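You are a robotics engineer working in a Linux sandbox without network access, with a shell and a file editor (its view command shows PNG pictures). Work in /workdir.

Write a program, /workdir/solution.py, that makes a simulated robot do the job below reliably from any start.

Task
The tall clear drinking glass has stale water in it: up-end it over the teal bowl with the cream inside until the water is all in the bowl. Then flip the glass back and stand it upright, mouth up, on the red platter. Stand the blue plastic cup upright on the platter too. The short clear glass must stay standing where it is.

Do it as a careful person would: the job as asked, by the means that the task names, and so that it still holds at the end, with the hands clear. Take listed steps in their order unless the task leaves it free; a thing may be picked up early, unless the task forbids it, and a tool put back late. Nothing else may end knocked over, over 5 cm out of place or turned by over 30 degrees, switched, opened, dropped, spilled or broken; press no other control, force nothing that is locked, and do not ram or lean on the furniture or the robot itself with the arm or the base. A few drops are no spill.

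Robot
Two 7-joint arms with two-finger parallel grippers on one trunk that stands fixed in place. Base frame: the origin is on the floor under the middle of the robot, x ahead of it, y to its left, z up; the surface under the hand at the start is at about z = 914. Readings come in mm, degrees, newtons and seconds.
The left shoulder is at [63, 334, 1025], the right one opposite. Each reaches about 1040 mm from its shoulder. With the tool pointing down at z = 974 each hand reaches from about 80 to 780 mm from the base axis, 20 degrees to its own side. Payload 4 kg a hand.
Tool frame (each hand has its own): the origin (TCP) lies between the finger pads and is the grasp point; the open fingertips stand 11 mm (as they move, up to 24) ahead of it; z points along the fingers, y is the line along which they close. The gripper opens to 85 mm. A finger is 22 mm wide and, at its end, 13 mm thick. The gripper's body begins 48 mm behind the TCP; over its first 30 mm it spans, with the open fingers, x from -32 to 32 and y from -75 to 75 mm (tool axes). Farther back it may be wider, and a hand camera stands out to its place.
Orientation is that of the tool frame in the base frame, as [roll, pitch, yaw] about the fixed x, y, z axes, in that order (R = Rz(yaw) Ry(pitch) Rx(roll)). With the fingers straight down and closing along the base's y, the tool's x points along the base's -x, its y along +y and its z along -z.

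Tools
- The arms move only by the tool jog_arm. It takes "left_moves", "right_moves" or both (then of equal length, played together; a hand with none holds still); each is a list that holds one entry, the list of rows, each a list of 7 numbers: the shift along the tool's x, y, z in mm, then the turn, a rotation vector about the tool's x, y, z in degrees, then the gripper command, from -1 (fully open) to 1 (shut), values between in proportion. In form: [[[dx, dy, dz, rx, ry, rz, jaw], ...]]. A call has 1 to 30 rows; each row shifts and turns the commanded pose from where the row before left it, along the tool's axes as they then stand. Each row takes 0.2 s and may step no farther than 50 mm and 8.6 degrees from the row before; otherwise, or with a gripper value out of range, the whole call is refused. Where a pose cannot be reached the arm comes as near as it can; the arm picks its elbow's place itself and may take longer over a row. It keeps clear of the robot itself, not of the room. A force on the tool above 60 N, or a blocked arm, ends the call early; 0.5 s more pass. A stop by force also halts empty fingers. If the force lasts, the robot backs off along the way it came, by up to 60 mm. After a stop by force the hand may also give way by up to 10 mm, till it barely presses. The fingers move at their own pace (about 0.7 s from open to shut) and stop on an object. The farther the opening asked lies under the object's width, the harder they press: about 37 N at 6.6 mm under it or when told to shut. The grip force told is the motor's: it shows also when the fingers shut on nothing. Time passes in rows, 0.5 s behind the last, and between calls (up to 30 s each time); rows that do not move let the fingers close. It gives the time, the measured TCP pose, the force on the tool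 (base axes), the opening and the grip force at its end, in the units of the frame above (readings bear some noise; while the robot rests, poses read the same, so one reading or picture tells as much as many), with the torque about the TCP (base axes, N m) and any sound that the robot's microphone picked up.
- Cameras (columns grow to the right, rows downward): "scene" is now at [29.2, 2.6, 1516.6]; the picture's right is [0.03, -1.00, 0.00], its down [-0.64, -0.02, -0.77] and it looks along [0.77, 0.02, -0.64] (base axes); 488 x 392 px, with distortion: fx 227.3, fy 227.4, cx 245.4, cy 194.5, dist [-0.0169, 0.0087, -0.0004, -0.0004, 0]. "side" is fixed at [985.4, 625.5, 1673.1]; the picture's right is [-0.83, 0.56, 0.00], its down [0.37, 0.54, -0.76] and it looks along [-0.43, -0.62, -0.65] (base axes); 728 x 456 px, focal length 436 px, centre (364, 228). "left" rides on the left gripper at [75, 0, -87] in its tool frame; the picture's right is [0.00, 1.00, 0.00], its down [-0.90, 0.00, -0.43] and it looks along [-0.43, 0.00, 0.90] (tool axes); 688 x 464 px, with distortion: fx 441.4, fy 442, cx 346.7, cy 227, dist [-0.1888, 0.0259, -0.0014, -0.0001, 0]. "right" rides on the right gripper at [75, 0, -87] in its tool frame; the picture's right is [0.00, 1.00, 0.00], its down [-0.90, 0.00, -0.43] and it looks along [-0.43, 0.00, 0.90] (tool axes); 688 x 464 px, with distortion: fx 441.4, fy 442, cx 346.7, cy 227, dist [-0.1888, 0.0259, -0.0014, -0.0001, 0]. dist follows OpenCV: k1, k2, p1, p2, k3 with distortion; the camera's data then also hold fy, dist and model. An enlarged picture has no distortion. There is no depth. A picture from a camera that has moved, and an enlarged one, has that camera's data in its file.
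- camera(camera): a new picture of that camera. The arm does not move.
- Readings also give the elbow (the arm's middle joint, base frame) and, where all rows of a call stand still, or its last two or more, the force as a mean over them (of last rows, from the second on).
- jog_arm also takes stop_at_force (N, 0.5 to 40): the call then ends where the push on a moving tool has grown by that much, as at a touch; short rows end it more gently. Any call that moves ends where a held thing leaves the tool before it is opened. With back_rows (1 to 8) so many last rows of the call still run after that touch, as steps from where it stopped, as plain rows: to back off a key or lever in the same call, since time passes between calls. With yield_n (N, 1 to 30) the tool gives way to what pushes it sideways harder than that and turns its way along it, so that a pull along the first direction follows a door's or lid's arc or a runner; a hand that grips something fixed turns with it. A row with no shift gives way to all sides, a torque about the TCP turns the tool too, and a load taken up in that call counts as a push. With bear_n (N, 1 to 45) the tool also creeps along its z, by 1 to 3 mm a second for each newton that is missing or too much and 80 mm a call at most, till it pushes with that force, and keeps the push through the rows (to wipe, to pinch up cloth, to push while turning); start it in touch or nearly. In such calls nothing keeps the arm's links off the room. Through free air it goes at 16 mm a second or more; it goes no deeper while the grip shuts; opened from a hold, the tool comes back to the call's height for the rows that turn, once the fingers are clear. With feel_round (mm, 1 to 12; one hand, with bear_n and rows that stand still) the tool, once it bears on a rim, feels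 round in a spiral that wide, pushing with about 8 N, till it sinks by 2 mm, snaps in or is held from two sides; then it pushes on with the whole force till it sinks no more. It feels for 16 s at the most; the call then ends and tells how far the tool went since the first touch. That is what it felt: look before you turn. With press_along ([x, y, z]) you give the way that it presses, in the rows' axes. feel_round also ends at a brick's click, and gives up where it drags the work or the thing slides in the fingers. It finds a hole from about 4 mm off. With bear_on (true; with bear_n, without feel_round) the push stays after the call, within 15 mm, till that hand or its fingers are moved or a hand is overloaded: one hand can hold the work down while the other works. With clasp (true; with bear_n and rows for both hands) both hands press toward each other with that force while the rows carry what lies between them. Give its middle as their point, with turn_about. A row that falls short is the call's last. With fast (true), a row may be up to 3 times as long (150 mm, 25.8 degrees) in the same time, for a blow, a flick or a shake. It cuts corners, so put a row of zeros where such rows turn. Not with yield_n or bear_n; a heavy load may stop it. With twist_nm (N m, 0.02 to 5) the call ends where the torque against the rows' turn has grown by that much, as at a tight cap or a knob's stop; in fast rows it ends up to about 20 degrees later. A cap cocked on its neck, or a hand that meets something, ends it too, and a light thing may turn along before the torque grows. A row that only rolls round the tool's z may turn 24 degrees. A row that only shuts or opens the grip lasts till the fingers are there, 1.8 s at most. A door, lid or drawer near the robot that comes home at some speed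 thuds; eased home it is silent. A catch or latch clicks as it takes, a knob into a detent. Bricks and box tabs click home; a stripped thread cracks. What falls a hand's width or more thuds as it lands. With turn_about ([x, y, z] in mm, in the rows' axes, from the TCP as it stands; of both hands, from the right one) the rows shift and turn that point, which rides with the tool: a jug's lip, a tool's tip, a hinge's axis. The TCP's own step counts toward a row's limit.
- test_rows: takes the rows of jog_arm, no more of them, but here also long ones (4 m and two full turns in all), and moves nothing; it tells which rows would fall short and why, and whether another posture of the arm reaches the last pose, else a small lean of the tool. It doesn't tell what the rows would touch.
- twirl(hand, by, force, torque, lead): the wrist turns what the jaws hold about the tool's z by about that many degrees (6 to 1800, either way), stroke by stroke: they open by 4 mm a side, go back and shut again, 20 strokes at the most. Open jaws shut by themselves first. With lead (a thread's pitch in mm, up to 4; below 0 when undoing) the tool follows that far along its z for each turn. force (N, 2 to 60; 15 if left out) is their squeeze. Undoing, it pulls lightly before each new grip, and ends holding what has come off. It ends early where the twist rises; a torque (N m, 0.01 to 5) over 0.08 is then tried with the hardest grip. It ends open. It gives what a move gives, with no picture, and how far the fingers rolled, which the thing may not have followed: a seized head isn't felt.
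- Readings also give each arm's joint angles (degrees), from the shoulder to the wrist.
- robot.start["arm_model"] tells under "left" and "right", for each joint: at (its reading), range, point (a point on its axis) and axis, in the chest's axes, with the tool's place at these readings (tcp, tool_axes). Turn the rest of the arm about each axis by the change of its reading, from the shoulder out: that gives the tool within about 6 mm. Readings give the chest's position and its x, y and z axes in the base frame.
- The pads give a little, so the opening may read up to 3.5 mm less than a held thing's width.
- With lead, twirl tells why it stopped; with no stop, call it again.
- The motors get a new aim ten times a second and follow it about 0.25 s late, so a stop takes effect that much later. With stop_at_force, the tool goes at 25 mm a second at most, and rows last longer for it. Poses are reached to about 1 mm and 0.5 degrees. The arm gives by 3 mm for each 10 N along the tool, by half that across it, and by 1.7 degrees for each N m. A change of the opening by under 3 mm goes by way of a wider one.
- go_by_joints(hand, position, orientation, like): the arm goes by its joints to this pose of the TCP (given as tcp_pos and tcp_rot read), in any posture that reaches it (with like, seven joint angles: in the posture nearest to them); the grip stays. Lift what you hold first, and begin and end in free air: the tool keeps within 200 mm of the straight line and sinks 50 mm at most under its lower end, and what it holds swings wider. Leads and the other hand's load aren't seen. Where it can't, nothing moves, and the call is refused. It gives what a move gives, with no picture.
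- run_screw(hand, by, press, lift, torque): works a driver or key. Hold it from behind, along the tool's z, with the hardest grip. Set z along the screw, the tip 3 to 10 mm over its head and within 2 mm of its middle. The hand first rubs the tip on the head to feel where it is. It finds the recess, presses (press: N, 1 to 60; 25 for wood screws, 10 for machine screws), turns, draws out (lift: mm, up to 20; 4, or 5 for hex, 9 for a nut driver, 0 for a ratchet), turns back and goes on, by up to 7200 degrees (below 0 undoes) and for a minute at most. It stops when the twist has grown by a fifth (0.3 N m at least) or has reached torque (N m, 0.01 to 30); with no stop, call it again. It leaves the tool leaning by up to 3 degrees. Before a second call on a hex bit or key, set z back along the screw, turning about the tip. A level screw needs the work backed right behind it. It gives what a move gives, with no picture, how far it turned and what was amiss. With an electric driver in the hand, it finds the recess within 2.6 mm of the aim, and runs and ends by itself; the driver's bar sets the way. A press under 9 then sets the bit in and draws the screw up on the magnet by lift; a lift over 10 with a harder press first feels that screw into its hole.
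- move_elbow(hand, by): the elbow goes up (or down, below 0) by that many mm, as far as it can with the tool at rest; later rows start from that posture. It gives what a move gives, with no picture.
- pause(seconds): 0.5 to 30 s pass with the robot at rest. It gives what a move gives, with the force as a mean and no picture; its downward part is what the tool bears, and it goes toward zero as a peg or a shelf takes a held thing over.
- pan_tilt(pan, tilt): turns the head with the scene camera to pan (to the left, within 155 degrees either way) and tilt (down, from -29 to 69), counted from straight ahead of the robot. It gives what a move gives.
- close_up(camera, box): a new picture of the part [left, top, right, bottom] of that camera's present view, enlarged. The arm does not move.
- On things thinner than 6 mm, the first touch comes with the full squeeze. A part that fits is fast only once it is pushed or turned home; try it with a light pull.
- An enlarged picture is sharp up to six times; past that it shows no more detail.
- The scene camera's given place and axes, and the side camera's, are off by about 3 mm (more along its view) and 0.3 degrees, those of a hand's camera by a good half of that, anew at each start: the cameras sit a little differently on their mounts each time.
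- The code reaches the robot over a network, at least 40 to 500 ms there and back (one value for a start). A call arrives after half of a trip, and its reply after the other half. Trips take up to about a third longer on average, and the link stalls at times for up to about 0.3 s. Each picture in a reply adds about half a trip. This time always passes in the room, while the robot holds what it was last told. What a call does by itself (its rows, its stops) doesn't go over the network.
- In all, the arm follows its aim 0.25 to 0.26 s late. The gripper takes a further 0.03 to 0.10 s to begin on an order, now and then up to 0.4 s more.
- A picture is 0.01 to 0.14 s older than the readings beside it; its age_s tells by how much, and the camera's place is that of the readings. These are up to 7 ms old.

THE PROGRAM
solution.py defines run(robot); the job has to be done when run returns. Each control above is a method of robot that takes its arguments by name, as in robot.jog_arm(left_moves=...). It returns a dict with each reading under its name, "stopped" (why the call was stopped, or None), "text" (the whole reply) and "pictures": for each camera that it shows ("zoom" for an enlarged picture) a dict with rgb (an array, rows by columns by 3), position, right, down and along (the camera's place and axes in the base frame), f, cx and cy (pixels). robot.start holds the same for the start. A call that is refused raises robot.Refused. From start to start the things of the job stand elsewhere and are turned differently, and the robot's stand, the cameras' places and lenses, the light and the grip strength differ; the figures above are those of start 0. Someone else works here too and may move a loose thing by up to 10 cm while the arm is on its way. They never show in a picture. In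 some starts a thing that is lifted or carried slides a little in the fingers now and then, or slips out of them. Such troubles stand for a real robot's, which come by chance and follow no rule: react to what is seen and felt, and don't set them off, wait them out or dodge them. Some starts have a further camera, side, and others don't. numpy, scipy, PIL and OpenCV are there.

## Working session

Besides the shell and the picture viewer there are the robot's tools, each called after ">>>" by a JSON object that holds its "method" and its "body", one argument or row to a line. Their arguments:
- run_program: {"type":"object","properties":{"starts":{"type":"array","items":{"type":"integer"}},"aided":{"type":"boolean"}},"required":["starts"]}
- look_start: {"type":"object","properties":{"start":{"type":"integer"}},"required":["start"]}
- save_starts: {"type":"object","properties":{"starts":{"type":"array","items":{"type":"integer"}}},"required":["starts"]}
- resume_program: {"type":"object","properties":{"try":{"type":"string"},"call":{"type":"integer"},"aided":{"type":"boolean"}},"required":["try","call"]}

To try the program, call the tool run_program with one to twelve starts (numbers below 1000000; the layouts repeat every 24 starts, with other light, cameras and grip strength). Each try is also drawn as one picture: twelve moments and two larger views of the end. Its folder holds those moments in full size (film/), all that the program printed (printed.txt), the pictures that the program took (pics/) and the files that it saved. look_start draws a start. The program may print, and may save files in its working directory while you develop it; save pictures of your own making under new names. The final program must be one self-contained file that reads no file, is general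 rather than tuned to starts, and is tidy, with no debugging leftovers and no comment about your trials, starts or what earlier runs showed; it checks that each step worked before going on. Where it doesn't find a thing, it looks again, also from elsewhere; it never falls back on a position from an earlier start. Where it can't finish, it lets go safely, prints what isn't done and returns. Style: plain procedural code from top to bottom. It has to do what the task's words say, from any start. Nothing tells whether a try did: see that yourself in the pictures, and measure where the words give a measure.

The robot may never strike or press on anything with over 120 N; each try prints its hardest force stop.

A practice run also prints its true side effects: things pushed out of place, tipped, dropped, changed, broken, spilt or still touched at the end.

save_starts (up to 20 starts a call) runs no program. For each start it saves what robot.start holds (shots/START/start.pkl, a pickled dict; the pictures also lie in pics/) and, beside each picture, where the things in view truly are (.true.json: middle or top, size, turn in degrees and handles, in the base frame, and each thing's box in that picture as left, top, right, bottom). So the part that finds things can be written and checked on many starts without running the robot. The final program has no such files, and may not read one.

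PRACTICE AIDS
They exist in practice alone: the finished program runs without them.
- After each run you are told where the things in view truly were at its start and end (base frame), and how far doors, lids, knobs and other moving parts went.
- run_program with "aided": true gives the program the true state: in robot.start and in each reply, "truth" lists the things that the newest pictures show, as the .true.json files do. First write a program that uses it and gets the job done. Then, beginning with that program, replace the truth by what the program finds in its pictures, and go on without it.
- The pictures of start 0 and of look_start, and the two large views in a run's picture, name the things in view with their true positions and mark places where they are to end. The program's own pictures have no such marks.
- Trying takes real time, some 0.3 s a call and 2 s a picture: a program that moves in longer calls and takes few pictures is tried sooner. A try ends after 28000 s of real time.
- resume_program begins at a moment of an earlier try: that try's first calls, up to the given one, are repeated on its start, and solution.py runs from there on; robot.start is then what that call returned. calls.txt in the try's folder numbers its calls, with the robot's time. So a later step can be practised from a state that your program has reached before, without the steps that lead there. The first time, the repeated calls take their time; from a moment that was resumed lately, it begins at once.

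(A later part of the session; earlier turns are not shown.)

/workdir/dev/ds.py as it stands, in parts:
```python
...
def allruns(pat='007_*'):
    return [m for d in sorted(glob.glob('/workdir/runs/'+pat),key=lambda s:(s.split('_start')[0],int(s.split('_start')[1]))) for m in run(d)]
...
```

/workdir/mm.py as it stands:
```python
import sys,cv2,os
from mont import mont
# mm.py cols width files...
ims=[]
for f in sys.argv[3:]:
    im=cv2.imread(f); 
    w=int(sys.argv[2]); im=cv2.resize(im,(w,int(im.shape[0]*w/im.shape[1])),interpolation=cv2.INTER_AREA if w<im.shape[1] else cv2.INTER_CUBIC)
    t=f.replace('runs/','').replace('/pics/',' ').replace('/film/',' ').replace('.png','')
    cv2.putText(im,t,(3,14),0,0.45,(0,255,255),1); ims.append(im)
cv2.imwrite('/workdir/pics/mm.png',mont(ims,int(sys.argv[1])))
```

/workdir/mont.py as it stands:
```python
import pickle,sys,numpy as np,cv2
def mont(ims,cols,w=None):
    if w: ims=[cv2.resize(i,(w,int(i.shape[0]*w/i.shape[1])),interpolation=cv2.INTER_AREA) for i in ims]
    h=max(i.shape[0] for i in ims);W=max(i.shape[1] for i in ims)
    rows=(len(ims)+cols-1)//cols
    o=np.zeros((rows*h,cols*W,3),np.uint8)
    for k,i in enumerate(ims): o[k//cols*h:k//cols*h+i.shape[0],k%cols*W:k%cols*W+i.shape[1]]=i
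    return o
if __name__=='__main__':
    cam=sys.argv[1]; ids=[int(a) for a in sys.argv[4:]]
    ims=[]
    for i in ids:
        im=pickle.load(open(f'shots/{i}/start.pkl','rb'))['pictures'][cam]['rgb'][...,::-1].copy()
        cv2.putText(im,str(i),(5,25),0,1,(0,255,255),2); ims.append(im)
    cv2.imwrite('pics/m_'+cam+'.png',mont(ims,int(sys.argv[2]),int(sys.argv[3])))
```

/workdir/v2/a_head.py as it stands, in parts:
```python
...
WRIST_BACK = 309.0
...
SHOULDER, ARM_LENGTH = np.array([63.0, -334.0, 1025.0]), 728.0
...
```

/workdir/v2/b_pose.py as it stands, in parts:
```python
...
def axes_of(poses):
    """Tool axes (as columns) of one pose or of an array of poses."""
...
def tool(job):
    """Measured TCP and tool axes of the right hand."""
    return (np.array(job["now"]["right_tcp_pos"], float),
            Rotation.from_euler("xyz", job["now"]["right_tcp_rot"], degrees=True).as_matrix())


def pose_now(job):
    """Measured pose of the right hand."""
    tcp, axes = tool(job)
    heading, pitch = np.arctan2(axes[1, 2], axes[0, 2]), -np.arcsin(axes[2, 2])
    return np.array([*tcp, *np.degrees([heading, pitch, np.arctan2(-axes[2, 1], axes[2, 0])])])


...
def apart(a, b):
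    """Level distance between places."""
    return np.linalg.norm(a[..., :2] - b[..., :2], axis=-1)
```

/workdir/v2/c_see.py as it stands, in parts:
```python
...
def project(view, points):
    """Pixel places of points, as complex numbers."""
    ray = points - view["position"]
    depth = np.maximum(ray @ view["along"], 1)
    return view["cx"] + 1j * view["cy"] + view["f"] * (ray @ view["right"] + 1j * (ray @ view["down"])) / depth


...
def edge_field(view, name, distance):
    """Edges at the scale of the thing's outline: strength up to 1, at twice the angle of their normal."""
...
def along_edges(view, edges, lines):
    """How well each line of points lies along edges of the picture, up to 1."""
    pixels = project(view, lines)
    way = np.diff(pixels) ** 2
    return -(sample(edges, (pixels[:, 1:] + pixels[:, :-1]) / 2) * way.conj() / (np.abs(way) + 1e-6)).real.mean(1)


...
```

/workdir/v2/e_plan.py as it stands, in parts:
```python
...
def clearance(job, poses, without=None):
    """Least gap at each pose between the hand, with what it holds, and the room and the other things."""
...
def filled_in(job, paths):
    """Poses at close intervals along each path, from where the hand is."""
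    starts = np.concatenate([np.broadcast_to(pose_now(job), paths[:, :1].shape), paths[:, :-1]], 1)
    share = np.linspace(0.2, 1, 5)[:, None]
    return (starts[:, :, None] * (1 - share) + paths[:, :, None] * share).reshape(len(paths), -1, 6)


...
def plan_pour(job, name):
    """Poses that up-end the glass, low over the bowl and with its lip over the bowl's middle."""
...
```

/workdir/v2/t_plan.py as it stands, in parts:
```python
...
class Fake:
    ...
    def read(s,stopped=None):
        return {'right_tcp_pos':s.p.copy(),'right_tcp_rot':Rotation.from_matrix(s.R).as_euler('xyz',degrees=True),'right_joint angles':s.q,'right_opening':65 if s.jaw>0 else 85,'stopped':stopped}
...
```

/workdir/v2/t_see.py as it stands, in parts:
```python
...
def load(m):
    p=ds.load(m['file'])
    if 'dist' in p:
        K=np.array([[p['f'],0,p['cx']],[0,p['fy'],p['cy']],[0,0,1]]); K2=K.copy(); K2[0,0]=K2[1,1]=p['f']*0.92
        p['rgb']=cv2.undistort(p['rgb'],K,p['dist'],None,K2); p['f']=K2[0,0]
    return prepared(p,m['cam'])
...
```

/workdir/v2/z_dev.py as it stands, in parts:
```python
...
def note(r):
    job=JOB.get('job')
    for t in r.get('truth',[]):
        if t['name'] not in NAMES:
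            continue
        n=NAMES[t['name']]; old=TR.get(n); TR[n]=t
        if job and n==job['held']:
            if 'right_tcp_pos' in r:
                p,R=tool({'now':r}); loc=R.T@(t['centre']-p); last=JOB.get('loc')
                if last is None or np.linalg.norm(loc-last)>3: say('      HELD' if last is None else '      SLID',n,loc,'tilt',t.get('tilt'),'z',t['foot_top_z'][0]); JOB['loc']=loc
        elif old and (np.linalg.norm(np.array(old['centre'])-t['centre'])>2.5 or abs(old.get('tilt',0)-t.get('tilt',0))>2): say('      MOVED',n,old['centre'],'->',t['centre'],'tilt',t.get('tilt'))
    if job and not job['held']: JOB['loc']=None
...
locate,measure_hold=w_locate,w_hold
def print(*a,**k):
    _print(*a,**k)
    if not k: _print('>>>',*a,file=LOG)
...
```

>>> {"method": "run_program", "body": {
  "starts": [4,9,11,14,15,16],
  "aided": true
}}

```text
start 4: the program ran to its end; ended at 202 s after 116 calls; force stops 0; side effects: none; picture: runs/010_start4/film.png
truly, at the start (base frame, mm): water glass middle [417.0, -64.0, 974.0], turned -135.0 degrees; soup bowl middle [522.0, -140.0, 944.0], turned -124.0 degrees; red platter middle [704.0, 193.0, 933.0], turned 48.0 degrees; plastic cup middle [388.0, 70.0, 964.0], turned 43.0 degrees; short glass middle [742.0, -120.0, 957.0], turned -135.0 degrees
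truly, at the end (base frame, mm): water glass middle [751.0, 209.0, 980.0], turned 172.0 degrees; soup bowl middle [522.0, -140.0, 944.0], turned -124.0 degrees; red platter middle [704.0, 193.0, 933.0], turned 48.0 degrees; plastic cup middle [658.0, 175.0, 970.0], turned 20.0 degrees; short glass middle [742.0, -120.0, 957.0], turned -135.0 degrees
truly, parts that move: wide top drawer slides from 0 (shut) to 453 (open) mm: 0 at the start, 0 to 0 on the way, 0 at the end
Setback: the glass slid in the fingers and needs a new grip
Done: the water is in the bowl, and the glass and the cup stand on the platter.

start 9: the program ran to its end; ended at 171 s after 104 calls; force stops 0; side effects: none; picture: runs/010_start9/film.png
truly, at the start (base frame, mm): water glass middle [453.0, -99.0, 974.0], turned -135.0 degrees; soup bowl middle [561.0, -208.0, 944.0], turned -121.0 degrees; red platter middle [757.0, 134.0, 933.0], turned -135.0 degrees; plastic cup middle [600.0, -27.0, 964.0], turned 38.0 degrees; short glass middle [778.0, -155.0, 957.0], turned -135.0 degrees
truly, at the end (base frame, mm): water glass middle [801.0, 168.0, 980.0], turned -144.0 degrees; soup bowl middle [561.0, -208.0, 944.0], turned -121.0 degrees; red platter middle [757.0, 134.0, 933.0], turned -135.0 degrees; plastic cup middle [718.0, 100.0, 970.0], turned 20.0 degrees; short glass middle [778.0, -155.0, 957.0], turned -135.0 degrees
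truly, parts that move: wide top drawer slides from 0 (shut) to 453 (open) mm: 0 at the start, 0 to 0 on the way, 0 at the end
Setback: the cup is no longer in front of the fingers
Done: the water is in the bowl, and the glass and the cup stand on the platter.

start 11: the program ran to its end; ended at 136 s after 84 calls; force stops 0; side effects: none; picture: runs/010_start11/film.png
truly, at the start (base frame, mm): water glass middle [417.0, -134.0, 974.0], turned -135.0 degrees; soup bowl middle [564.0, -240.0, 944.0], turned -117.0 degrees; red platter middle [643.0, 97.0, 933.0], turned 124.0 degrees; plastic cup middle [392.0, -17.0, 964.0], turned -101.0 degrees; short glass middle [742.0, -191.0, 957.0], turned -135.0 degrees
truly, at the end (base frame, mm): water glass middle [687.0, 109.0, 980.0], turned -120.0 degrees; soup bowl middle [564.0, -240.0, 944.0], turned -116.0 degrees; red platter middle [643.0, 97.0, 933.0], turned 124.0 degrees; plastic cup middle [592.0, 88.0, 970.0], turned -118.0 degrees; short glass middle [742.0, -191.0, 957.0], turned -135.0 degrees
truly, parts that move: wide top drawer slides from 0 (shut) to 453 (open) mm: 0 at the start, 0 to 0 on the way, 0 at the end
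Done: the water is in the bowl, and the glass and the cup stand on the platter.

start 14: the program ran to its end; ended at 165 s after 83 calls; force stops 0; side effects: none; picture: runs/010_start14/film.png
truly, at the start (base frame, mm): water glass middle [417.0, -64.0, 974.0], turned -135.0 degrees; soup bowl middle [575.0, -53.0, 944.0], turned 135.0 degrees; red platter middle [721.0, 170.0, 933.0], turned -135.0 degrees; plastic cup middle [426.0, 70.0, 964.0], turned -75.0 degrees; short glass middle [742.0, -120.0, 957.0], turned -135.0 degrees
truly, at the end (base frame, mm): water glass middle [771.0, 170.0, 980.0], turned -142.0 degrees; soup bowl middle [575.0, -53.0, 944.0], turned 135.0 degrees; red platter middle [721.0, 170.0, 933.0], turned -135.0 degrees; plastic cup middle [675.0, 152.0, 970.0], turned -105.0 degrees; short glass middle [742.0, -120.0, 957.0], turned -135.0 degrees
truly, parts that move: wide top drawer slides from 0 (shut) to 453 (open) mm: 0 at the start, 0 to 0 on the way, 0 at the end
Done: the water is in the bowl, and the glass and the cup stand on the platter.

start 15: the program ran to its end; ended at 179 s after 88 calls; force stops 0; side effects: none; picture: runs/010_start15/film.png
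truly, at the start (base frame, mm): water glass middle [417.0, -64.0, 974.0], turned -135.0 degrees; soup bowl middle [557.0, -175.0, 944.0], turned 77.0 degrees; red platter middle [721.0, 170.0, 933.0], turned -135.0 degrees; plastic cup middle [495.0, -3.0, 964.0], turned 85.0 degrees; short glass middle [742.0, -120.0, 957.0], turned -135.0 degrees
truly, at the end (base frame, mm): water glass middle [759.0, 198.0, 980.0], turned -142.0 degrees; soup bowl middle [557.0, -175.0, 944.0], turned 77.0 degrees; red platter middle [721.0, 170.0, 933.0], turned -135.0 degrees; plastic cup middle [688.0, 143.0, 970.0], turned 65.0 degrees; short glass middle [742.0, -120.0, 957.0], turned -135.0 degrees
truly, parts that move: wide top drawer slides from 0 (shut) to 453 (open) mm: 0 at the start, 0 to 0 on the way, 0 at the end
Done: the water is in the bowl, and the glass and the cup stand on the platter.

start 16: the program ran to its end; ended at 112 s after 92 calls; force stops 0; side effects: none; picture: runs/010_start16/film.png
truly, at the start (base frame, mm): water glass middle [488.0, -64.0, 974.0], turned -135.0 degrees; soup bowl middle [638.0, -109.0, 944.0], turned -33.0 degrees; red platter middle [757.0, 205.0, 933.0], turned 137.0 degrees; plastic cup middle [522.0, 113.0, 964.0], turned 12.0 degrees; short glass middle [813.0, -120.0, 957.0], turned -135.0 degrees
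truly, at the end (base frame, mm): water glass middle [485.0, -72.0, 974.0], turned -135.0 degrees; soup bowl middle [638.0, -109.0, 944.0], turned -33.0 degrees; red platter middle [757.0, 205.0, 933.0], turned 137.0 degrees; plastic cup middle [522.0, 113.0, 964.0], turned 12.0 degrees; short glass middle [813.0, -120.0, 957.0], turned -135.0 degrees
truly, parts that move: wide top drawer slides from 0 (shut) to 453 (open) mm: 0 at the start, 0 to 0 on the way, 0 at the end
Setback: things keep shifting near the bowl
Setback: no clear way is in reach
Setback: no clear way is in reach
Setback: no clear way is in reach
Setback: no clear way is in reach
Setback: no clear way is in reach
Setback: no clear way is in reach
Setback: no clear way is in reach
Setback: no clear way is in reach
Setback: no clear way is in reach
Setback: no clear way is in reach
Setback: no clear way is in reach
Not done: pour the water into the bowl; stand the glass on the platter; stand the cup on the platter
```

```bash
cd /workdir; cut -c1-190 runs/010_start16/log.txt | head -70
```

```text
1 6s swing<regroup [ 351 -135 1223  -90   90   90] q [ 31   7  -3  67   0 107 146] F1 o85 e [ 106 -309 1443]
2 9s swing<regroup [ 300 -250 1190   45   50  -60] q [ 20 -33  18 113 -18  69 105] F1 o85 e [-152 -412 1379]
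3 13s swing<regroup [ 370 -320 1190   45   24    0] q [-56 -10   3 123 -62  93 117] F1 o85 e [  17 -276 1439]
8 23s come_over<pick_up [ 464 -119 1119   67   24    0] q [-30   9 -22 121 -76  62 122] F1 o85 e [ 110 -365 1442]
12 26s pick_up [ 465 -118 1024   67   24    0] q [-30  22 -26 129 -86  53 146] F0 o85 e [ 193 -410 1416]
      see glass [487.6 -65.4] err 1.5 said 1.6 support 0.42 second 0.08 [0.67] 
14 29s pick_up [ 486  -69 1000   68   24    0] q [-21  28 -27 128 -98  46 153] F1 o85 e [ 239 -403 1396]
      hold {'height': 88.0, 'ahead': 5.5, 'pitch': 24.0, 'aside': 0.0} 0.67
16 31s set_jaw<pick_up [ 486  -69 1000   67   24    0] q [-21  28 -27 128 -98  46 154] F1 o60 e [ 239 -403 1396]
17 34s pick_up [ 487  -68 1132   68   24    0] q [-24  10 -27 116 -79  54 117] F3 o60 e [ 126 -366 1440]
      HELD glass [-21.9  -0.5  15.8] tilt 0 z 1046.0
      hold {'height': 84.0, 'ahead': 2.5, 'pitch': 24.0, 'aside': -1.5} 0.73
20 38s come_over<pour [ 609  -99 1131   68   24    0] q [-21  26 -25  95 -68  54 108] F3 o60 e [ 228 -404 1404]
      hold {'height': 90.0, 'ahead': 8.5, 'pitch': 33.0, 'aside': -1.5} 0.80
      see short glass [ 812.6 -121.5] err 1.5 said 8.3 support 0.32 second 0.18 [0.36, 0.48] 
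25 41s come_over<pour [ 609  -98 1132   67   33    0] q [-15  23 -21  89 -55  54  93] F4 o60 e [ 219 -380 1413]
      hold {'height': 84.0, 'ahead': 4.0, 'pitch': 24.0, 'aside': -1.5} 0.65
      see short glass [ 812.6 -121.5] err 1.5 said 8.3 support 0.28 second 0.13 [0.31, 0.47] 
30 45s come_over<pour [ 611  -99 1132   68   24    0] q [-21  26 -25  95 -67  54 108] F3 o60 e [ 229 -401 1405]
      hold {'height': 90.0, 'ahead': 8.5, 'pitch': 33.0, 'aside': -1.5} 0.79
      see short glass [ 812.  -120.8] err 1.3 said 8.3 support 0.35 second 0.16 [0.37, 0.49] 
35 48s come_over<pour [ 610  -97 1132   67   33    0] q [-16  24 -21  89 -55  54  94] F3 o60 e [ 218 -382 1408]
      hold {'height': 88.0, 'ahead': 7.0, 'pitch': 27.0, 'aside': -1.5} 0.66
      see short glass [ 812.6 -121.5] err 1.5 said 8.3 support 0.31 second 0.14 [0.35, 0.48] 
>>> Setback: things keep shifting near the bowl
39 55s regroup [ 370 -322 1191   45   27    0] q [-56 -10   2 120 -60  92 114] F3 o61 e [  14 -266 1438]
      SLID glass [-25.9  -0.1  17.3] tilt 5 z 1096.0
43 60s come_over<pour [ 611  -98 1132   67   27    0] q [-22  26 -27  93 -62  52 102] F3 o62 e [ 223 -402 1406]
      SLID glass [-36.9  -0.1  21.5] tilt 5 z 1025.0
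      hold {'height': 106.0, 'ahead': 5.5, 'pitch': 30.0, 'aside': -1.5} 0.70
      see short glass [ 813.3 -122.1] err 2.1 said 8.3 support 0.38 second 0.13 [0.43, 0.47] 
>>> Setback: no clear way is in reach
47 66s regroup [ 370 -320 1189   45   27    0] q [-58 -10   0 121 -60  92 114] F4 o62 e [  13 -266 1440]
>>> Setback: no clear way is in reach
50 69s regroup [ 370 -320 1190   45   27    0] q [-58 -10   0 120 -60  92 114] F2 o62 e [  13 -266 1440]
>>> Setback: no clear way is in reach
53 72s regroup [ 370 -320 1190   45   27    0] q [-58 -10   0 121 -60  92 114] F2 o62 e [  13 -266 1440]
>>> Setback: no clear way is in reach
56 74s regroup [ 370 -320 1190   45   27    0] q [-58 -11   0 121 -60  92 114] F3 o62 e [  13 -264 1438]
>>> Setback: no clear way is in reach
59 76s regroup [ 370 -320 1190   45   27    0] q [-58 -10   0 120 -60  92 114] F2 o62 e [  13 -270 1439]
>>> Setback: no clear way is in reach
62 79s regroup [ 370 -320 1190   45   27    0] q [-58 -10   0 121 -60  92 114] F4 o62 e [  13 -267 1436]
>>> Setback: no clear way is in reach
65 81s regroup [ 369 -320 1190   45   27    0] q [-58 -11   0 121 -60  92 114] F3 o62 e [  13 -267 1435]
>>> Setback: no clear way is in reach
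68 84s regroup [ 370 -320 1190   45   27    0] q [-58 -11   0 120 -60  92 113] F3 o62 e [  13 -267 1435]
>>> Setback: no clear way is in reach
71 86s regroup [ 371 -320 1190   45   27    0] q [-58 -10   0 121 -60  92 114] F3 o62 e [  16 -270 1440]
>>> Setback: no clear way is in reach
74 88s regroup [ 370 -320 1190   45   27    0] q [-58 -11   1 121 -60  92 114] F2 o62 e [  16 -265 1436]
>>> Setback: no clear way is in reach
77 90s regroup [ 370 -319 1190   45   27    0] q [-58 -11   0 121 -60  92 114] F3 o62 e [  14 -269 1439]
79 94s come_over<set_down [ 487  -69 1152   68   27    0] q [-30   8 -34 111 -70  53 106] F2 o62 e [ 109 -367 1439]
      hold {'height': 102.0, 'ahead': 5.5, 'pitch': 24.0, 'aside': -1.5} 0.63
      see short glass [ 812.6 -121.5] err 1.5 said 8.3 support 0.43 second 0.11 [0.47, 0.48] 
83 98s set_down [ 485  -70 1061   68   27    0] q [-30  19 -38 122 -82  43 128] F3 o62 e [ 173 -401 1425]
86 103s set_down [ 486  -69 1020   67   27    0] q [-28  25 -37 125 -90  39 142] F3 o62 e [ 209 -414 1405] stopped in row 18 (right hand): the force on the tool changed by as much as was ask
87 104s set_jaw<set_down [ 486  -69 1020   67   27    0] q [-28  25 -37 125 -90  39 142] F1 o85 e [ 209 -414 1405]
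      SLID glass [-41.9   0.3  18.2] tilt 0 z 914.0
88 107s set_down [ 466 -117 1118   67   27    0] q [-38   8 -34 119 -72  58 117] F1 o85 e [ 103 -372 1441]
92 112s regroup [ 369 -320 1190   45   24    0] q [-69  -9  -7 123 -62  95 119] F1 o85 e [  29 -270 1443]
>>> Not done: pour the water into the bowl; stand the glass on the platter; stand the cup on the platter
```

```bash
cd /workdir; for s in 4 9 11 14 15; do echo "== $s"; grep -E "regroup|>>>|MOVED|SLID|BAD|NONE|TEST|hold" runs/010_start$s/log.txt | sed "s/'height': //; s/'ahead': //; s/'pitch': //; s/'aside': //" | cut -c1-150; done
```

```text
== 4
1 6s swing<regroup [ 358 -115 1223  -90   90   90] q [ 30   9  -7  64   1 107 143] F1 o85 e [ 124 -301 1439]
2 9s swing<regroup [ 300 -250 1190   45   50  -60] q [ 19 -33  18 113 -18  69 106] F1 o85 e [-149 -410 1380]
3 13s swing<regroup [ 370 -320 1190   45   24    0] q [-57 -10   3 123 -62  93 117] F1 o85 e [  18 -273 1440]
      hold {86.0, 5.5, 24.0, 1.5} 0.70
      hold {122.0, 5.5, 24.0, 1.5} 0.67
19 plan_put_back<come_over<set_down TEST short: row 2, 3 (row 2: joint 4, 7 at its end (1 is at the shoulder); short by 8.0 mm and 0.0 degrees; anoth
      hold {120.0, 5.5, 24.0, 1.5} 0.71
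>>> Setback: the glass slid in the fingers and needs a new grip
34 64s regroup [ 370 -320 1189   45   24    0] q [-51 -10   8 123 -62  92 117] F1 o86 e [  10 -278 1444]
      hold {88.0, 7.0, 27.0, 0.0} 0.66
      hold {86.0, 2.5, 24.0, 0.0} 0.77
      hold {86.0, 5.5, 24.0, 1.5} 0.73
      hold {86.0, 4.0, 21.0, 0.0} 0.72
      hold {86.0, 2.5, 21.0, 4.5} 0.58
      hold {86.0, 4.0, 21.0, 0.0} 0.74
      hold {84.0, 2.5, 21.0, 0.0} 0.72
      SLID glass [-24.4  -0.3  15.8] tilt 0 z 920.0
81 151s regroup [ 371 -321 1191   45   24    0] q [-66  -9  -5 122 -62  95 118] F1 o85 e [  29 -269 1437]
      see short glass NONE support 0.29 second 0.05 [0.2, 0.54, 0.0] 
      hold {79.0, 2.5, 32.0, 0.0} 0.94
      hold {79.0, 4.0, 32.0, 1.5} 0.94
      hold {77.0, 2.5, 32.0, 0.0} 0.94
      see platter NONE support 0.25 second 0.02 [0.42, 0.33] 
      see glass [760.8 198.9] err 14.1 said 5.7 support 0.46 second 0.08 [0.35, 0.64] BAD
      see short glass NONE support 0.35 second 0.00 [0.6, 0.2, 0.0] 
113 201s regroup [ 372 -321 1188   45   24    0] q [-138   37 -118  121  -34   52   84] F1 o85 e [-137 -487 1364]
>>> Done: the water is in the bowl, and the glass and the cup stand on the platter.
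== 9
1 6s swing<regroup [ 346 -148 1223  -90   90   90] q [ 28   5  -6  68   0 106 147] F1 o85 e [  96 -317 1446]
2 8s swing<regroup [ 300 -250 1190   45   50  -60] q [ 19 -33  18 113 -18  69 106] F1 o85 e [-151 -411 1380]
3 13s swing<regroup [ 370 -320 1190   45   24    0] q [-56 -10   3 123 -62  92 117] F1 o85 e [  16 -276 1440]
      hold {88.0, 5.5, 27.0, 0.0} 0.75
      hold {86.0, 5.5, 24.0, 1.5} 0.73
      hold {86.0, 7.0, 27.0, 1.5} 0.70
      hold {86.0, 5.5, 24.0, 1.5} 0.63
      SLID glass [-18.6   1.3  17.3] tilt 76 z 980.0
      hold {80.0, 4.0, 24.0, 0.0} 0.62
      hold {82.0, 8.5, 27.0, 1.5} 0.74
      hold {84.0, 8.5, 30.0, 1.5} 0.78
      hold {82.0, 7.0, 24.0, 1.5} 0.76
      hold {82.0, 5.5, 24.0, 1.5} 0.76
60 109s regroup [ 370 -322 1193   45   24    0] q [-69  -9  -7 122 -62  95 118] F1 o85 e [  32 -269 1439]
      MOVED cup [600.0, -27.0, 964.0] -> [540.0, 18.0, 964.0] tilt 0
>>> Setback: the cup is no longer in front of the fingers
71 125s regroup [ 370 -318 1190   45   24    0] q [-141   36 -120  122  -36   54   85] F0 o85 e [-137 -472 1371]
      see short glass NONE support 0.33 second 0.09 [0.16, 0.58, 0.0] 
      hold {75.0, 2.5, 32.0, 1.5} 0.95
      hold {75.0, 2.5, 32.0, 1.5} 0.93
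      hold {75.0, 2.5, 32.0, 1.5} 0.92
101 170s regroup [ 370 -320 1187   45   24    0] q [-130   46 -122  122  -21   45   68] F1 o85 e [-144 -544 1322]
>>> Done: the water is in the bowl, and the glass and the cup stand on the platter.
== 11
1 5s swing<regroup [ 349 -140 1223  -90   90   90] q [ 29   6  -5  67   1 106 146] F1 o85 e [ 104 -315 1443]
2 8s swing<regroup [ 300 -250 1190   45   50  -60] q [ 19 -33  18 113 -18  69 106] F0 o85 e [-150 -412 1380]
3 12s swing<regroup [ 370 -320 1190   45   24    0] q [-57 -10   3 123 -62  93 117] F1 o85 e [  17 -273 1439]
7 plan_grip<come_over<pick_up TEST short: row 2, 3 (row 2: joint 4 at its end (1 is at the shoulder); short by 45.0 mm and 0.0 degrees; another
      hold {90.0, 10.0, 27.0, 0.0} 0.78
      hold {88.0, 8.5, 27.0, -1.5} 0.76
      hold {86.0, 7.0, 24.0, 0.0} 0.75
      hold {90.0, 10.0, 27.0, -1.5} 0.79
      hold {92.0, 11.5, 33.0, -3.0} 0.62
      hold {86.0, 7.0, 27.0, -1.5} 0.74
      hold {88.0, 8.5, 27.0, -3.0} 0.76
      SLID glass [-23.8  -1.   13.4] tilt 0 z 920.0
51 95s regroup [ 369 -320 1191   45   24    0] q [-62 -10  -2 123 -62  94 117] F0 o85 e [  22 -269 1438]
      see short glass NONE support 0.33 second 0.08 [0.31, 0.52, 0.0] 
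      hold {77.0, 5.5, 32.0, 1.5} 0.95
      MOVED cup [392.0, -17.0, 964.0] -> [395.0, -17.0, 964.0] tilt 0
      hold {79.0, 7.0, 32.0, -1.5} 0.93
      hold {77.0, 5.5, 32.0, -1.5} 0.94
      see short glass NONE support 0.00 second 0.00 [0.07, 0.25] 
      see platter [652.  90.] err 11.4 said 3.4 support 0.91 second 0.12 [0.6, 0.67, 0.42] BAD
      see short glass NONE support 0.26 second 0.02 [0.28, 0.48, 0.0] 
81 136s regroup [ 369 -318 1191   45   24    0] q [-136   40 -122  122  -30   49   78] F0 o85 e [-143 -505 1347]
>>> Done: the water is in the bowl, and the glass and the cup stand on the platter.
== 14
1 6s swing<regroup [ 369  -74 1223  -90   90   90] q [ 39  14  -1  57   0 108 140] F0 o85 e [ 142 -267 1436]
2 9s swing<regroup [ 300 -250 1190   45   50  -60] q [ 37 -37  22 113  -6  66  91] F1 o85 e [-134 -486 1366]
3 15s swing<regroup [ 370 -320 1191   45   24    0] q [-57 -10   2 122 -62  93 117] F1 o85 e [  17 -273 1439]
      hold {90.0, 8.5, 27.0, -1.5} 0.63
      hold {84.0, 2.5, 21.0, 0.0} 0.78
      hold {86.0, 4.0, 24.0, 0.0} 0.71
      hold {88.0, 7.0, 27.0, 0.0} 0.83
      hold {86.0, 5.5, 24.0, 0.0} 0.67
      hold {88.0, 5.5, 24.0, 0.0} 0.64
      hold {88.0, 8.5, 27.0, 0.0} 0.73
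50 112s regroup [ 369 -318 1190   45   24    0] q [-79 -10 -15 122 -63  97 119] F1 o86 e [  41 -260 1441]
      see short glass NONE support 0.32 second 0.05 [0.14, 0.57, 0.0] 
      hold {77.0, 2.5, 32.0, 0.0} 0.96
      hold {79.0, 5.5, 32.0, 0.0} 0.95
      hold {79.0, 4.0, 32.0, -1.5} 0.93
      see short glass NONE support 0.15 second 0.04 [0.4, 0.16] 
      see short glass NONE support 0.31 second 0.03 [0.51, 0.3, 0.0] 
80 164s regroup [ 369 -319 1190   45   24    0] q [-133   43 -122  121  -25   48   72] F0 o85 e [-145 -525 1341]
>>> Done: the water is in the bowl, and the glass and the cup stand on the platter.
== 15
1 6s swing<regroup [ 360 -109 1223   90   90  -90] q [ 30  10  -9  63   2 107 142] F0 o86 e [ 126 -296 1439]
2 9s swing<regroup [ 300 -250 1190   45   50  -60] q [ 19 -33  18 113 -18  69 106] F1 o86 e [-151 -410 1378]
3 14s swing<regroup [ 370 -321 1190   45   24    0] q [-56 -10   3 123 -62  93 117] F1 o86 e [  18 -277 1439]
      hold {88.0, 5.5, 27.0, 0.0} 0.65
      hold {84.0, 2.5, 27.0, 0.0} 0.74
      hold {86.0, 4.0, 27.0, 0.0} 0.66
      hold {86.0, 1.0, 21.0, -1.5} 0.76
      hold {86.0, 1.0, 21.0, 0.0} 0.67
      SLID glass [-25.    0.6  16.9] tilt 3 z 1055.0
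      hold {88.0, 2.5, 24.0, 0.0} 0.67
      SLID glass [-32.2  -0.5  17.4] tilt 4 z 1031.0
      hold {100.0, 7.0, 27.0, -1.5} 0.79
      hold {100.0, 5.5, 24.0, -1.5} 0.79
      SLID glass [-34.7   1.8  15.8] tilt 0 z 920.0
55 122s regroup [ 369 -319 1188   45   24    0] q [-85 -10 -20 122 -63  98 120] F0 o85 e [  50 -256 1440]
      see short glass NONE support 0.35 second 0.03 [0.32, 0.54, 0.09] 
      hold {77.0, 5.5, 32.0, 0.0} 0.95
      hold {77.0, 7.0, 32.0, -1.5} 0.94
      hold {75.0, 7.0, 32.0, -1.5} 0.96
85 177s regroup [ 370 -320 1192   45   24    0] q [-133   43 -122  121  -25   48   73] F2 o84 e [-144 -527 1338]
>>> Done: the water is in the bowl, and the glass and the cup stand on the platter.
```

```bash
cd /workdir; cat > v2/t_lib.py <<'EOF'
import sys,time,glob,pickle
sys.path.insert(0,'/workdir/dev'); import ds
for f in ('a_head','b_pose','c_see','d_move','e_plan','f_job'): exec(open(f'/workdir/v2/{f}.py').read())
DEBUG=[]
np.set_printoptions(precision=1, suppress=True, linewidth=220)
def view_of(m):
    view=ds.load(m['file'])
    class R:
        start={'pictures':{m['cam']:{**view,'rgb':view['rgb']}}}
        def close_up(s,**k): return {'pictures':{'zoom':view}}
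    return _take({'robot':R()},m['cam'])
_take=take_view
def looks(pat):
    out=[]
    for m in ds.allruns(pat):
        if m['tag'].startswith('look'):
            if m['cam']=='scene': out.append([m])
            else: out[-1].append(m)
    return out
EOF
cat > /tmp/t1.py <<'EOF'
exec(open('/workdir/v2/t_lib.py').read())
L=looks('010_start14')
for g in L:
    print(g[0]['tag'],[m['file'][-12:] for m in g],pose_now(g[0]).round())
    job={'at':dict(g[0]['at'])}
    views=[view_of(m) for m in g]
    r=locate(job,'short glass',views); print('   ',r,DEBUG[-1], job['at'].get('short glass'))
EOF
python3 /tmp/t1.py | cut -c1-250
```

```text
look ['006_zoom.png', '007_zoom.png', '008_zoom.png'] [ 370. -320. 1191.   45.   24.   -0.]
    (array([ 741. , -121.2,  914. ]), np.float64(6.099242198011168)) ('short glass', np.float64(0.8367673997667938), np.float64(0.5241573354676659), [np.float64(0.4717885304612287), np.float64(0.555629758592752), np.float64(0.5801617139092976)]) None
look<stayed<come_over<pick_up ['012_zoom.png', '013_zoom.png', '014_zoom.png'] [ 395. -120. 1119.   67.   24.   -0.]
    (array([ 742. , -120.8,  914. ]), np.float64(7.841954203513305)) ('short glass', np.float64(0.556814457818477), np.float64(0.11074357681133307), [np.float64(0.5117578864637841), np.float64(0.5534090984930635), np.float64(0.15213987946458926)]) [ 
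look<stayed<come_over<pour ['028_zoom.png', '029_zoom.png'] [ 543.  -58. 1131.   97.   24.    0.]
    (array([ 742.6, -122.1,  914. ]), np.float64(7.853125340270585)) ('short glass', np.float64(0.30331862355577677), np.float64(0.15456508027564836), [np.float64(0.12384564164927682), np.float64(0.5533186235557768)]) [ 741.  -121.2  914. ]
look<stayed<pour ['033_zoom.png', '034_zoom.png'] [ 514.  -53. 1089.   98.   24.   52.]
    (array([ 742.6, -122.1,  914. ]), np.float64(7.854411316578728)) ('short glass', np.float64(0.3955440293789272), np.float64(0.13293645983583918), [np.float64(0.33654373934850734), np.float64(0.5671840728880824)]) [ 741.  -121.2  914. ]
look<stayed<come_over<set_down ['050_zoom.png', '052_zoom.png'] [ 770.  166. 1134.   60.   24.   -0.]
    (array([ 742.6, -122.1,  914. ]), np.float64(7.853923028652623)) ('short glass', np.float64(0.5612312000417282), np.float64(0.12376871736087014), [np.float64(0.48801077722832553), np.float64(0.5850023752401812)]) [ 741.  -121.2  914. ]
look<stayed<set_down ['054_zoom.png', '055_zoom.png'] [ 771.  165. 1048.   60.   24.   -0.]
    (array([ 742. , -120.2,  914. ]), np.float64(7.835017469029664)) ('short glass', np.float64(0.563493166364168), np.float64(0.14123830220181322), [np.float64(0.4869256183842874), np.float64(0.587659336579089)]) [ 741.  -121.2  914. ]
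look<set_down ['060_zoom.png', '062_zoom.png', '063_zoom.png'] [ 743.  120. 1120.   60.   24.    0.]
    (array([ 742. , -120.8,  914. ]), np.float64(7.841157107213196)) ('short glass', np.float64(0.535967772868241), np.float64(0.08887909120200693), [np.float64(0.4903744823457665), np.float64(0.5520670086457028), np.float64(0.0)]) [ 741.  -121.2  91
look ['066_zoom.png', '067_zoom.png', '068_zoom.png'] [ 369. -318. 1190.   45.   24.   -0.]
    (array([ 740.1, -121.5,  914. ]), np.float64(6.0893893963188255)) ('short glass', np.float64(0.8475725431213367), np.float64(0.07772385292055267), [np.float64(0.4920954517667955), np.float64(0.5446048530826941), np.float64(0.5851266654168699)]) [
look<stayed<come_over<pick_up ['072_zoom.png', '073_zoom.png', '074_zoom.png'] [ 426.   18. 1120.   90.   32.   -0.]
    None ('short glass', np.float64(0.3193002544606758), np.float64(0.04680538809699053), [np.float64(0.13907690181412719), np.float64(0.5693002544606757), np.float64(0.0)]) [ 741.  -121.2  914. ]
look<stayed<come_over<set_down ['087_zoom.png', '088_zoom.png'] [ 673.  149. 1147.   60.   32.    0.]
    (array([ 742.6, -122.1,  914. ]), np.float64(7.8549903615472365)) ('short glass', np.float64(0.5493999492474226), np.float64(0.09391826855705498), [np.float64(0.5121841640820943), np.float64(0.5445104002891087)]) [ 741.  -121.2  914. ]
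look<stayed<set_down ['091_zoom.png', '092_zoom.png'] [ 672.  149. 1039.   60.   32.    0.]
    None ('short glass', np.float64(0.14864679886905796), np.float64(0.03708825295658058), [np.float64(0.39864679886905796), np.float64(0.1603655891319336)]) [ 741.  -121.2  914. ]
look<set_down ['097_zoom.png', '098_zoom.png', '099_zoom.png'] [ 648.  106. 1119.   60.   32.   -0.]
    None ('short glass', np.float64(0.30582783555261894), np.float64(0.03477926927937952), [np.float64(0.507822352052483), np.float64(0.30160709461121815), np.float64(0.0)]) [ 741.  -121.2  914. ]
look ['102_zoom.png', '103_zoom.png', '104_zoom.png'] [ 369. -319. 1190.   45.   24.    0.]
    (array([ 742. , -120.2,  914. ]), np.float64(6.109705739231648)) ('short glass', np.float64(0.8175136854634676), np.float64(0.08280210430613061), [np.float64(0.5023178718721655), np.float64(0.5276551083326442), np.float64(0.5587175777994128)]) [ 
```

```bash
cd /workdir; cat > /tmp/t2.py <<'EOF'
exec(open('/workdir/v2/t_lib.py').read())
M=[m for m in ds.allruns('0[01][09]_*') if m['cam']=='right' and m['tag'].startswith('measure_hold')]
print(len(M)); print(M[3]['truth']['glass'])
print(*[m['file'] for m in M if m['run'].endswith('start16')][:6])
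EOF
python3 /tmp/t2.py | tee /tmp/o.txt | cut -c1-600; python3 mm.py 3 500 $(tail -1 /tmp/o.txt)
```

```text
93
{'name': 'water glass', 'centre': [564.0, -273.0, 1107.0], 'size': [68.0, 68.0, 120.0], 'yaw': -157.0, 'tilt': 7, 'foot_top_z': [1042.0, 1172.0]}
/workdir/runs/010_start16/pics/019_zoom.png /workdir/runs/010_start16/pics/023_zoom.png /workdir/runs/010_start16/pics/026_zoom.png /workdir/runs/010_start16/pics/032_zoom.png /workdir/runs/010_start16/pics/037_zoom.png /workdir/runs/010_start16/pics/043_zoom.png
```

View /workdir/pics/mm.png

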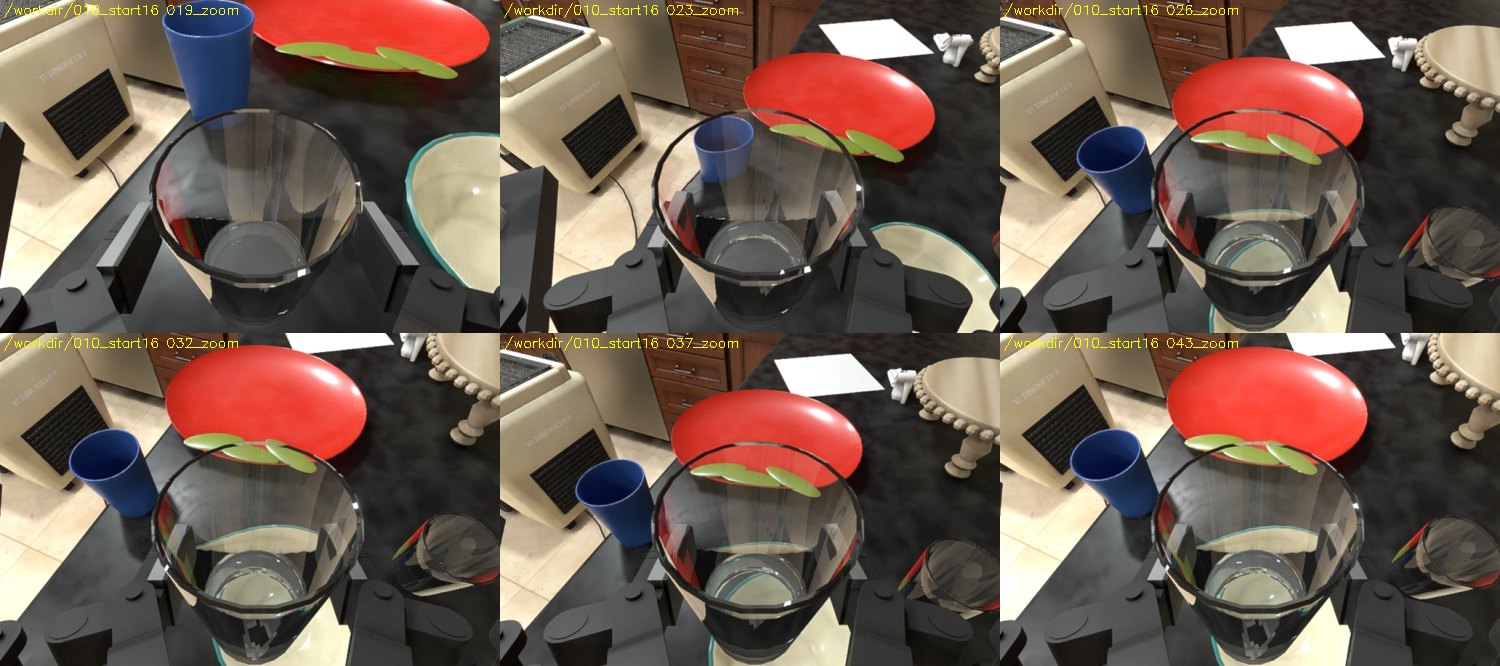

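```bash
cd /workdir; cat > v2/t_hold.py <<'EOF'
exec(open('/workdir/v2/t_lib.py').read())
M=[m for m in ds.allruns('0[01][09]_*') if m['cam']=='right' and m['tag'].startswith('measure_hold') and (m['held'] or 'glass')=='glass' and (m['held'] or m['now']['t']<100 or 'glass' in m['at'] and apart(m['at']['glass'],np.array(m['now']['right_tcp_pos']))<30)]
def ring(feet,r,z):
    a=np.linspace(0,2*np.pi,25); return feet[:,None]+np.stack([r*np.cos(a),r*np.sin(a),z+0*a],-1).astype(np.float32)
out=[]
feet=np.array(list(itertools.product(np.arange(-8, 18, 1.), np.arange(-3, 3.1, 1.),-np.arange(58,130,1.5))))
P=24+np.arange(-15,16,3)
for m in M:
    view=view_of(m); tcp,axes=tool(m); t=m['truth']['glass']; loc=axes.T@(t['centre']-tcp); up=axes_of([0,0,0,0,24,0])@loc
    edges=edge_field(view,'glass',140); S=[]
    near=np.abs(-feet[:,2]-(60-up[2]))<16
    for pitch in P:
        turn = axes_of([0, 0, 0, 0, pitch, 0]) @ axes.T
        level = {**view, **{key: turn @ view[key] for key in ("right", "down", "along")},"position": turn @ (view["position"] - tcp)}
        S.append([along_edges(level,edges,ring(feet[near],r,z)) for r,z in((33,120),(34,120),(31.5,120),(31,120),(32.5,120),(28,2),(26,8),(26,12),(26,20),(27,28))])
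    out.append((m['run'][-8:],m['tag'][12:],pose_now(m),60-up[2],up[0],t['tilt'],feet[near],np.array(S,np.float32)))
pickle.dump((P,out),open('/tmp/hold.pkl','wb'))
EOF
time python3 v2/t_hold.py
cat > /tmp/t3.py <<'EOF'
import pickle,numpy as np
P,out=pickle.load(open('/tmp/hold.pkl','rb'))
np.set_printoptions(precision=1,suppress=True,linewidth=200)
def ev(w,pen,show=False):
    E=[]
    for run,tag,pose,h,a,tilt,feet,S in out:
        s=np.tensordot(np.array(w),S,(0,1))-pen*abs(P-24)[:,None]; i,j=np.unravel_index(s.argmax(),s.shape)
        E.append((-feet[j,2]-h,feet[j,0]-a,P[i]-24,s.max()))
        if show: print(run,tag[:30],pose[4:].round(),tilt,np.array(E[-1]))
    E=np.array(E); print(w,pen,'mean',E.mean(0),'sd',E.std(0),'max',abs(E[:,:3]-E[:,:3].mean(0)).max(0),'minscore',E[:,3].min().round(2))
for w in ([1,0,0,0,0,0,0,0,0,0],[0,1,0,0,0,0,0,0,0,0],[0,0,0,0,1,0,0,0,0,0],[0,.5,.5,0,0,0,0,0,0,0],[0,.5,0,.5,0,0,0,0,0,0],[0,.5,.5,0,0,.3,0,0,0,0],[0,.5,.5,0,0,0,.3,0,0,0],[0,.5,.5,0,0,0,0,.3,0,0],[0,.5,.5,0,0,0,0,0,.3,0],[0,.5,.5,0,0,0,0,0,0,.3]):
    for pen in (0.002,0.008): ev(w,pen)
EOF
python3 /tmp/t3.py
```

```text
[1, 0, 0, 0, 0, 0, 0, 0, 0, 0] 0.002 mean [1.2 0.6 1.8 0.7] sd [2.3 2.8 3.1 0.1] max [ 5.6  6.4 10.2] minscore 0.52
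[1, 0, 0, 0, 0, 0, 0, 0, 0, 0] 0.008 mean [ 0.5 -0.3  0.3  0.7] sd [2.1 2.3 1.1 0.1] max [4.8 6.4 3.3] minscore 0.51
[0, 1, 0, 0, 0, 0, 0, 0, 0, 0] 0.002 mean [3.3 2.  1.5 0.7] sd [2.4 2.7 2.9 0.1] max [ 6.3  6.  10.5] minscore 0.52
[0, 1, 0, 0, 0, 0, 0, 0, 0, 0] 0.008 mean [2.7 1.4 0.4 0.7] sd [2.  2.4 1.1 0.1] max [4.9 6.8 5.6] minscore 0.52
[0, 0, 0, 0, 1, 0, 0, 0, 0, 0] 0.002 mean [-0.1 -0.5  1.7  0.7] sd [2.3 2.5 2.9 0.1] max [ 5.5  6.4 10.3] minscore 0.52
[0, 0, 0, 0, 1, 0, 0, 0, 0, 0] 0.008 mean [-0.4 -1.   0.5  0.7] sd [1.9 2.1 1.3 0.1] max [4.8 4.  3.5] minscore 0.51
[0, 0.5, 0.5, 0, 0, 0, 0, 0, 0, 0] 0.002 mean [ 0.2 -0.3  1.8  0.6] sd [2.1 2.7 2.8 0.1] max [ 6.6  7.  10.2] minscore 0.49
[0, 0.5, 0.5, 0, 0, 0, 0, 0, 0, 0] 0.008 mean [-0.6 -1.2  0.5  0.6] sd [1.6 2.3 1.4 0.1] max [3.7 7.4 5.5] minscore 0.48
[0, 0.5, 0, 0.5, 0, 0, 0, 0, 0, 0] 0.002 mean [ 0.2 -0.1  2.5  0.6] sd [2.5 2.9 2.9 0.1] max [6.8 6.9 6.5] minscore 0.44
[0, 0.5, 0, 0.5, 0, 0, 0, 0, 0, 0] 0.008 mean [-1.  -1.5  0.7  0.6] sd [1.8 2.3 1.7 0.1] max [5.8 6.7 5.3] minscore 0.43
[0, 0.5, 0.5, 0, 0, 0.3, 0, 0, 0, 0] 0.002 mean [0.5 0.  2.1 0.7] sd [2.2 2.5 2.8 0.1] max [ 6.7 10.2  9.9] minscore 0.5
[0, 0.5, 0.5, 0, 0, 0.3, 0, 0, 0, 0] 0.008 mean [-0.1 -0.6  1.3  0.7] sd [1.6 1.8 1.7 0.1] max [4.5 4.4 7.7] minscore 0.5
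[0, 0.5, 0.5, 0, 0, 0, 0.3, 0, 0, 0] 0.002 mean [0.7 0.1 2.5 0.7] sd [2.4 2.9 3.4 0.1] max [6.5 7.1 9.5] minscore 0.53
[0, 0.5, 0.5, 0, 0, 0, 0.3, 0, 0, 0] 0.008 mean [-0.4 -1.   1.   0.7] sd [1.8 2.4 1.9 0.1] max [4.5 8.2 8. ] minscore 0.52
[0, 0.5, 0.5, 0, 0, 0, 0, 0.3, 0, 0] 0.002 mean [ 0.3 -0.3  2.   0.7] sd [2.3 2.8 3.1 0.1] max [5.4 7.1 7. ] minscore 0.53
[0, 0.5, 0.5, 0, 0, 0, 0, 0.3, 0, 0] 0.008 mean [-0.5 -1.   0.8  0.7] sd [1.7 2.3 1.8 0.1] max [4.6 7.2 8.2] minscore 0.52
[0, 0.5, 0.5, 0, 0, 0, 0, 0, 0.3, 0] 0.002 mean [-0.1 -0.8  1.2  0.7] sd [2.3 2.7 3.3 0.1] max [ 7.1  7.4 10.8] minscore 0.54
[0, 0.5, 0.5, 0, 0, 0, 0, 0, 0.3, 0] 0.008 mean [-0.7 -1.4  0.2  0.7] sd [1.5 2.1 0.9 0.1] max [4.  6.9 3.2] minscore 0.54
[0, 0.5, 0.5, 0, 0, 0, 0, 0, 0, 0.3] 0.002 mean [-0.7 -1.5  0.2  0.7] sd [1.7 2.3 2.1 0.1] max [3.6 6.6 5.8] minscore 0.59
[0, 0.5, 0.5, 0, 0, 0, 0, 0, 0, 0.3] 0.008 mean [-0.9 -1.6  0.   0.7] sd [1.4 2.2 1.2 0.1] max [3.4 7.1 3. ] minscore 0.57
real	2m16.497s
user	2m15.008s
sys	0m0.703s
```

```bash
cd /workdir; cat > /tmp/t4.py <<'EOF'
exec(open('/workdir/v2/t_lib.py').read())
M=ds.allruns('010_start16'); m=[m for m in M if m['now']['t']>65 and m['held']][0]
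def choose(job, paths, merit, without=None):
    paths = np.array(paths); poses = filled_in(job, paths); c=clearance(job, poses, without)
    wrist = poses[..., :3] - WRIST_BACK * axes_of(poses)[..., 2] - SHOULDER
    for p,g,w in zip(paths,c,wrist): print(p[0,3],p[:,2].round(),g.reshape(-1,5).min(1).round(),np.linalg.norm(w,axis=-1).max().round())
job={'now':m['now'],'at':m['at'],'held':'glass','hold':{'height':106,'ahead':4,'pitch':27}}
print(m['at']); plan_pour(job,'bowl')
EOF
python3 /tmp/t4.py; cut -c1-420 /tmp/tplan3.txt | tail -n +10 | sed 's/| Setback: no clear way is in reach//g'
```

```text
{'platter': array([752., 205., 914.]), 'bowl': array([ 636.8, -109.2,  914. ]), 'cup': array([521.3, 112.5, 914. ]), 'short glass': array([ 812.3, -119.3,  914. ])}
-15.0 [1152. 1122. 1103. 1079. 1047. 1047. 1045. 1040. 1062. 1097. 1096.] [46. 19. 23. 51. 16. 17. 18. 16. 18. 16.  2.] 525.0
-7.5 [1152. 1122. 1103. 1079. 1047. 1047. 1045. 1040. 1062. 1097. 1096.] [46. 19. 23. 51. 16. 17. 18. 16. 18. 16.  2.] 498.0
0.0 [1152. 1122. 1103. 1079. 1047. 1047. 1045. 1040. 1062. 1097. 1096.] [46. 19. 23. 51. 16. 17. 18. 16. 18. 16.  2.] 474.0
7.5 [1152. 1122. 1103. 1079. 1047. 1047. 1045. 1040. 1062. 1097. 1096.] [46. 19. 23. 51. 16. 17. 18. 16. 18. 16.  2.] 455.0
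15.0 [1152. 1122. 1103. 1079. 1047. 1047. 1045. 1040. 1062. 1097. 1096.] [46. 19. 23. 51. 16. 17. 18. 16. 18. 16.  2.] 441.0
22.5 [1152. 1122. 1103. 1079. 1047. 1047. 1045. 1040. 1062. 1097. 1096.] [46. 19. 23. 51. 16. 17. 18. 16. 18. 16.  2.] 433.0
30.0 [1152. 1122. 1103. 1079. 1047. 1047. 1045. 1040. 1062. 1097. 1096.] [46. 19. 23. 51. 16. 17. 18. 16. 18. 16.  2.] 432.0
37.5 [1152. 1122. 1103. 1079. 1047. 1047. 1045. 1040. 1062. 1097. 1096.] [46. 19. 23. 51. 16. 17. 18. 16. 18. 16.  2.] 438.0
45.0 [1152. 1122. 1103. 1079. 1047. 1047. 1045. 1040. 1062. 1097. 1096.] [46. 19. 23. 51. 16. 17. 18. 16. 18. 16.  2.] 450.0
52.5 [1152. 1122. 1103. 1079. 1047. 1047. 1045. 1040. 1062. 1097. 1096.] [44. 19. 23. 50. 16. 17. 18. 16. 18. 16.  2.] 467.0
60.0 [1152. 1122. 1103. 1079. 1047. 1047. 1045. 1040. 1062. 1097. 1096.] [44. 19. 23. 51. 16. 17. 18. 16. 18. 16.  2.] 490.0
67.5 [1152. 1122. 1103. 1079. 1047. 1047. 1045. 1040. 1062. 1097. 1096.] [43. 19. 23. 51. 16. 17. 18. 16. 18. 16.  2.] 516.0
75.0 [1152. 1122. 1103. 1079. 1047. 1047. 1045. 1040. 1062. 1097. 1096.] [41. 19. 23. 51. 16. 17. 18. 16. 18. 16.  2.] 545.0
82.5 [1152. 1122. 1103. 1079. 1047. 1047. 1045. 1040. 1062. 1097. 1096.] [40. 19. 23. 51. 16. 17. 18. 16. 18. 16.  2.] 576.0
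90.0 [1152. 1122. 1103. 1079. 1047. 1047. 1045. 1040. 1062. 1097. 1096.] [39. 19. 23. 51. 16. 17. 18. 16. 18. 16.  2.] 609.0
97.5 [1152. 1122. 1103. 1079. 1047. 1047. 1045. 1040. 1107. 1097. 1096.] [39. 19. 23. 51. 16. 17. 18. 16. 15. 16.  2.] 641.0
13 platter fails 0 spare 4 cab 21 apart 371 glass h67 | pour h60 z1110 | set h45 [  9. -49.] | cup h83      {'glass': array([883., 165.]), 'bowl': array([ 651., -146.]), 'platter': array([874., 214.]), 'cup': array([533.,  42.]), 'short glass': 
```

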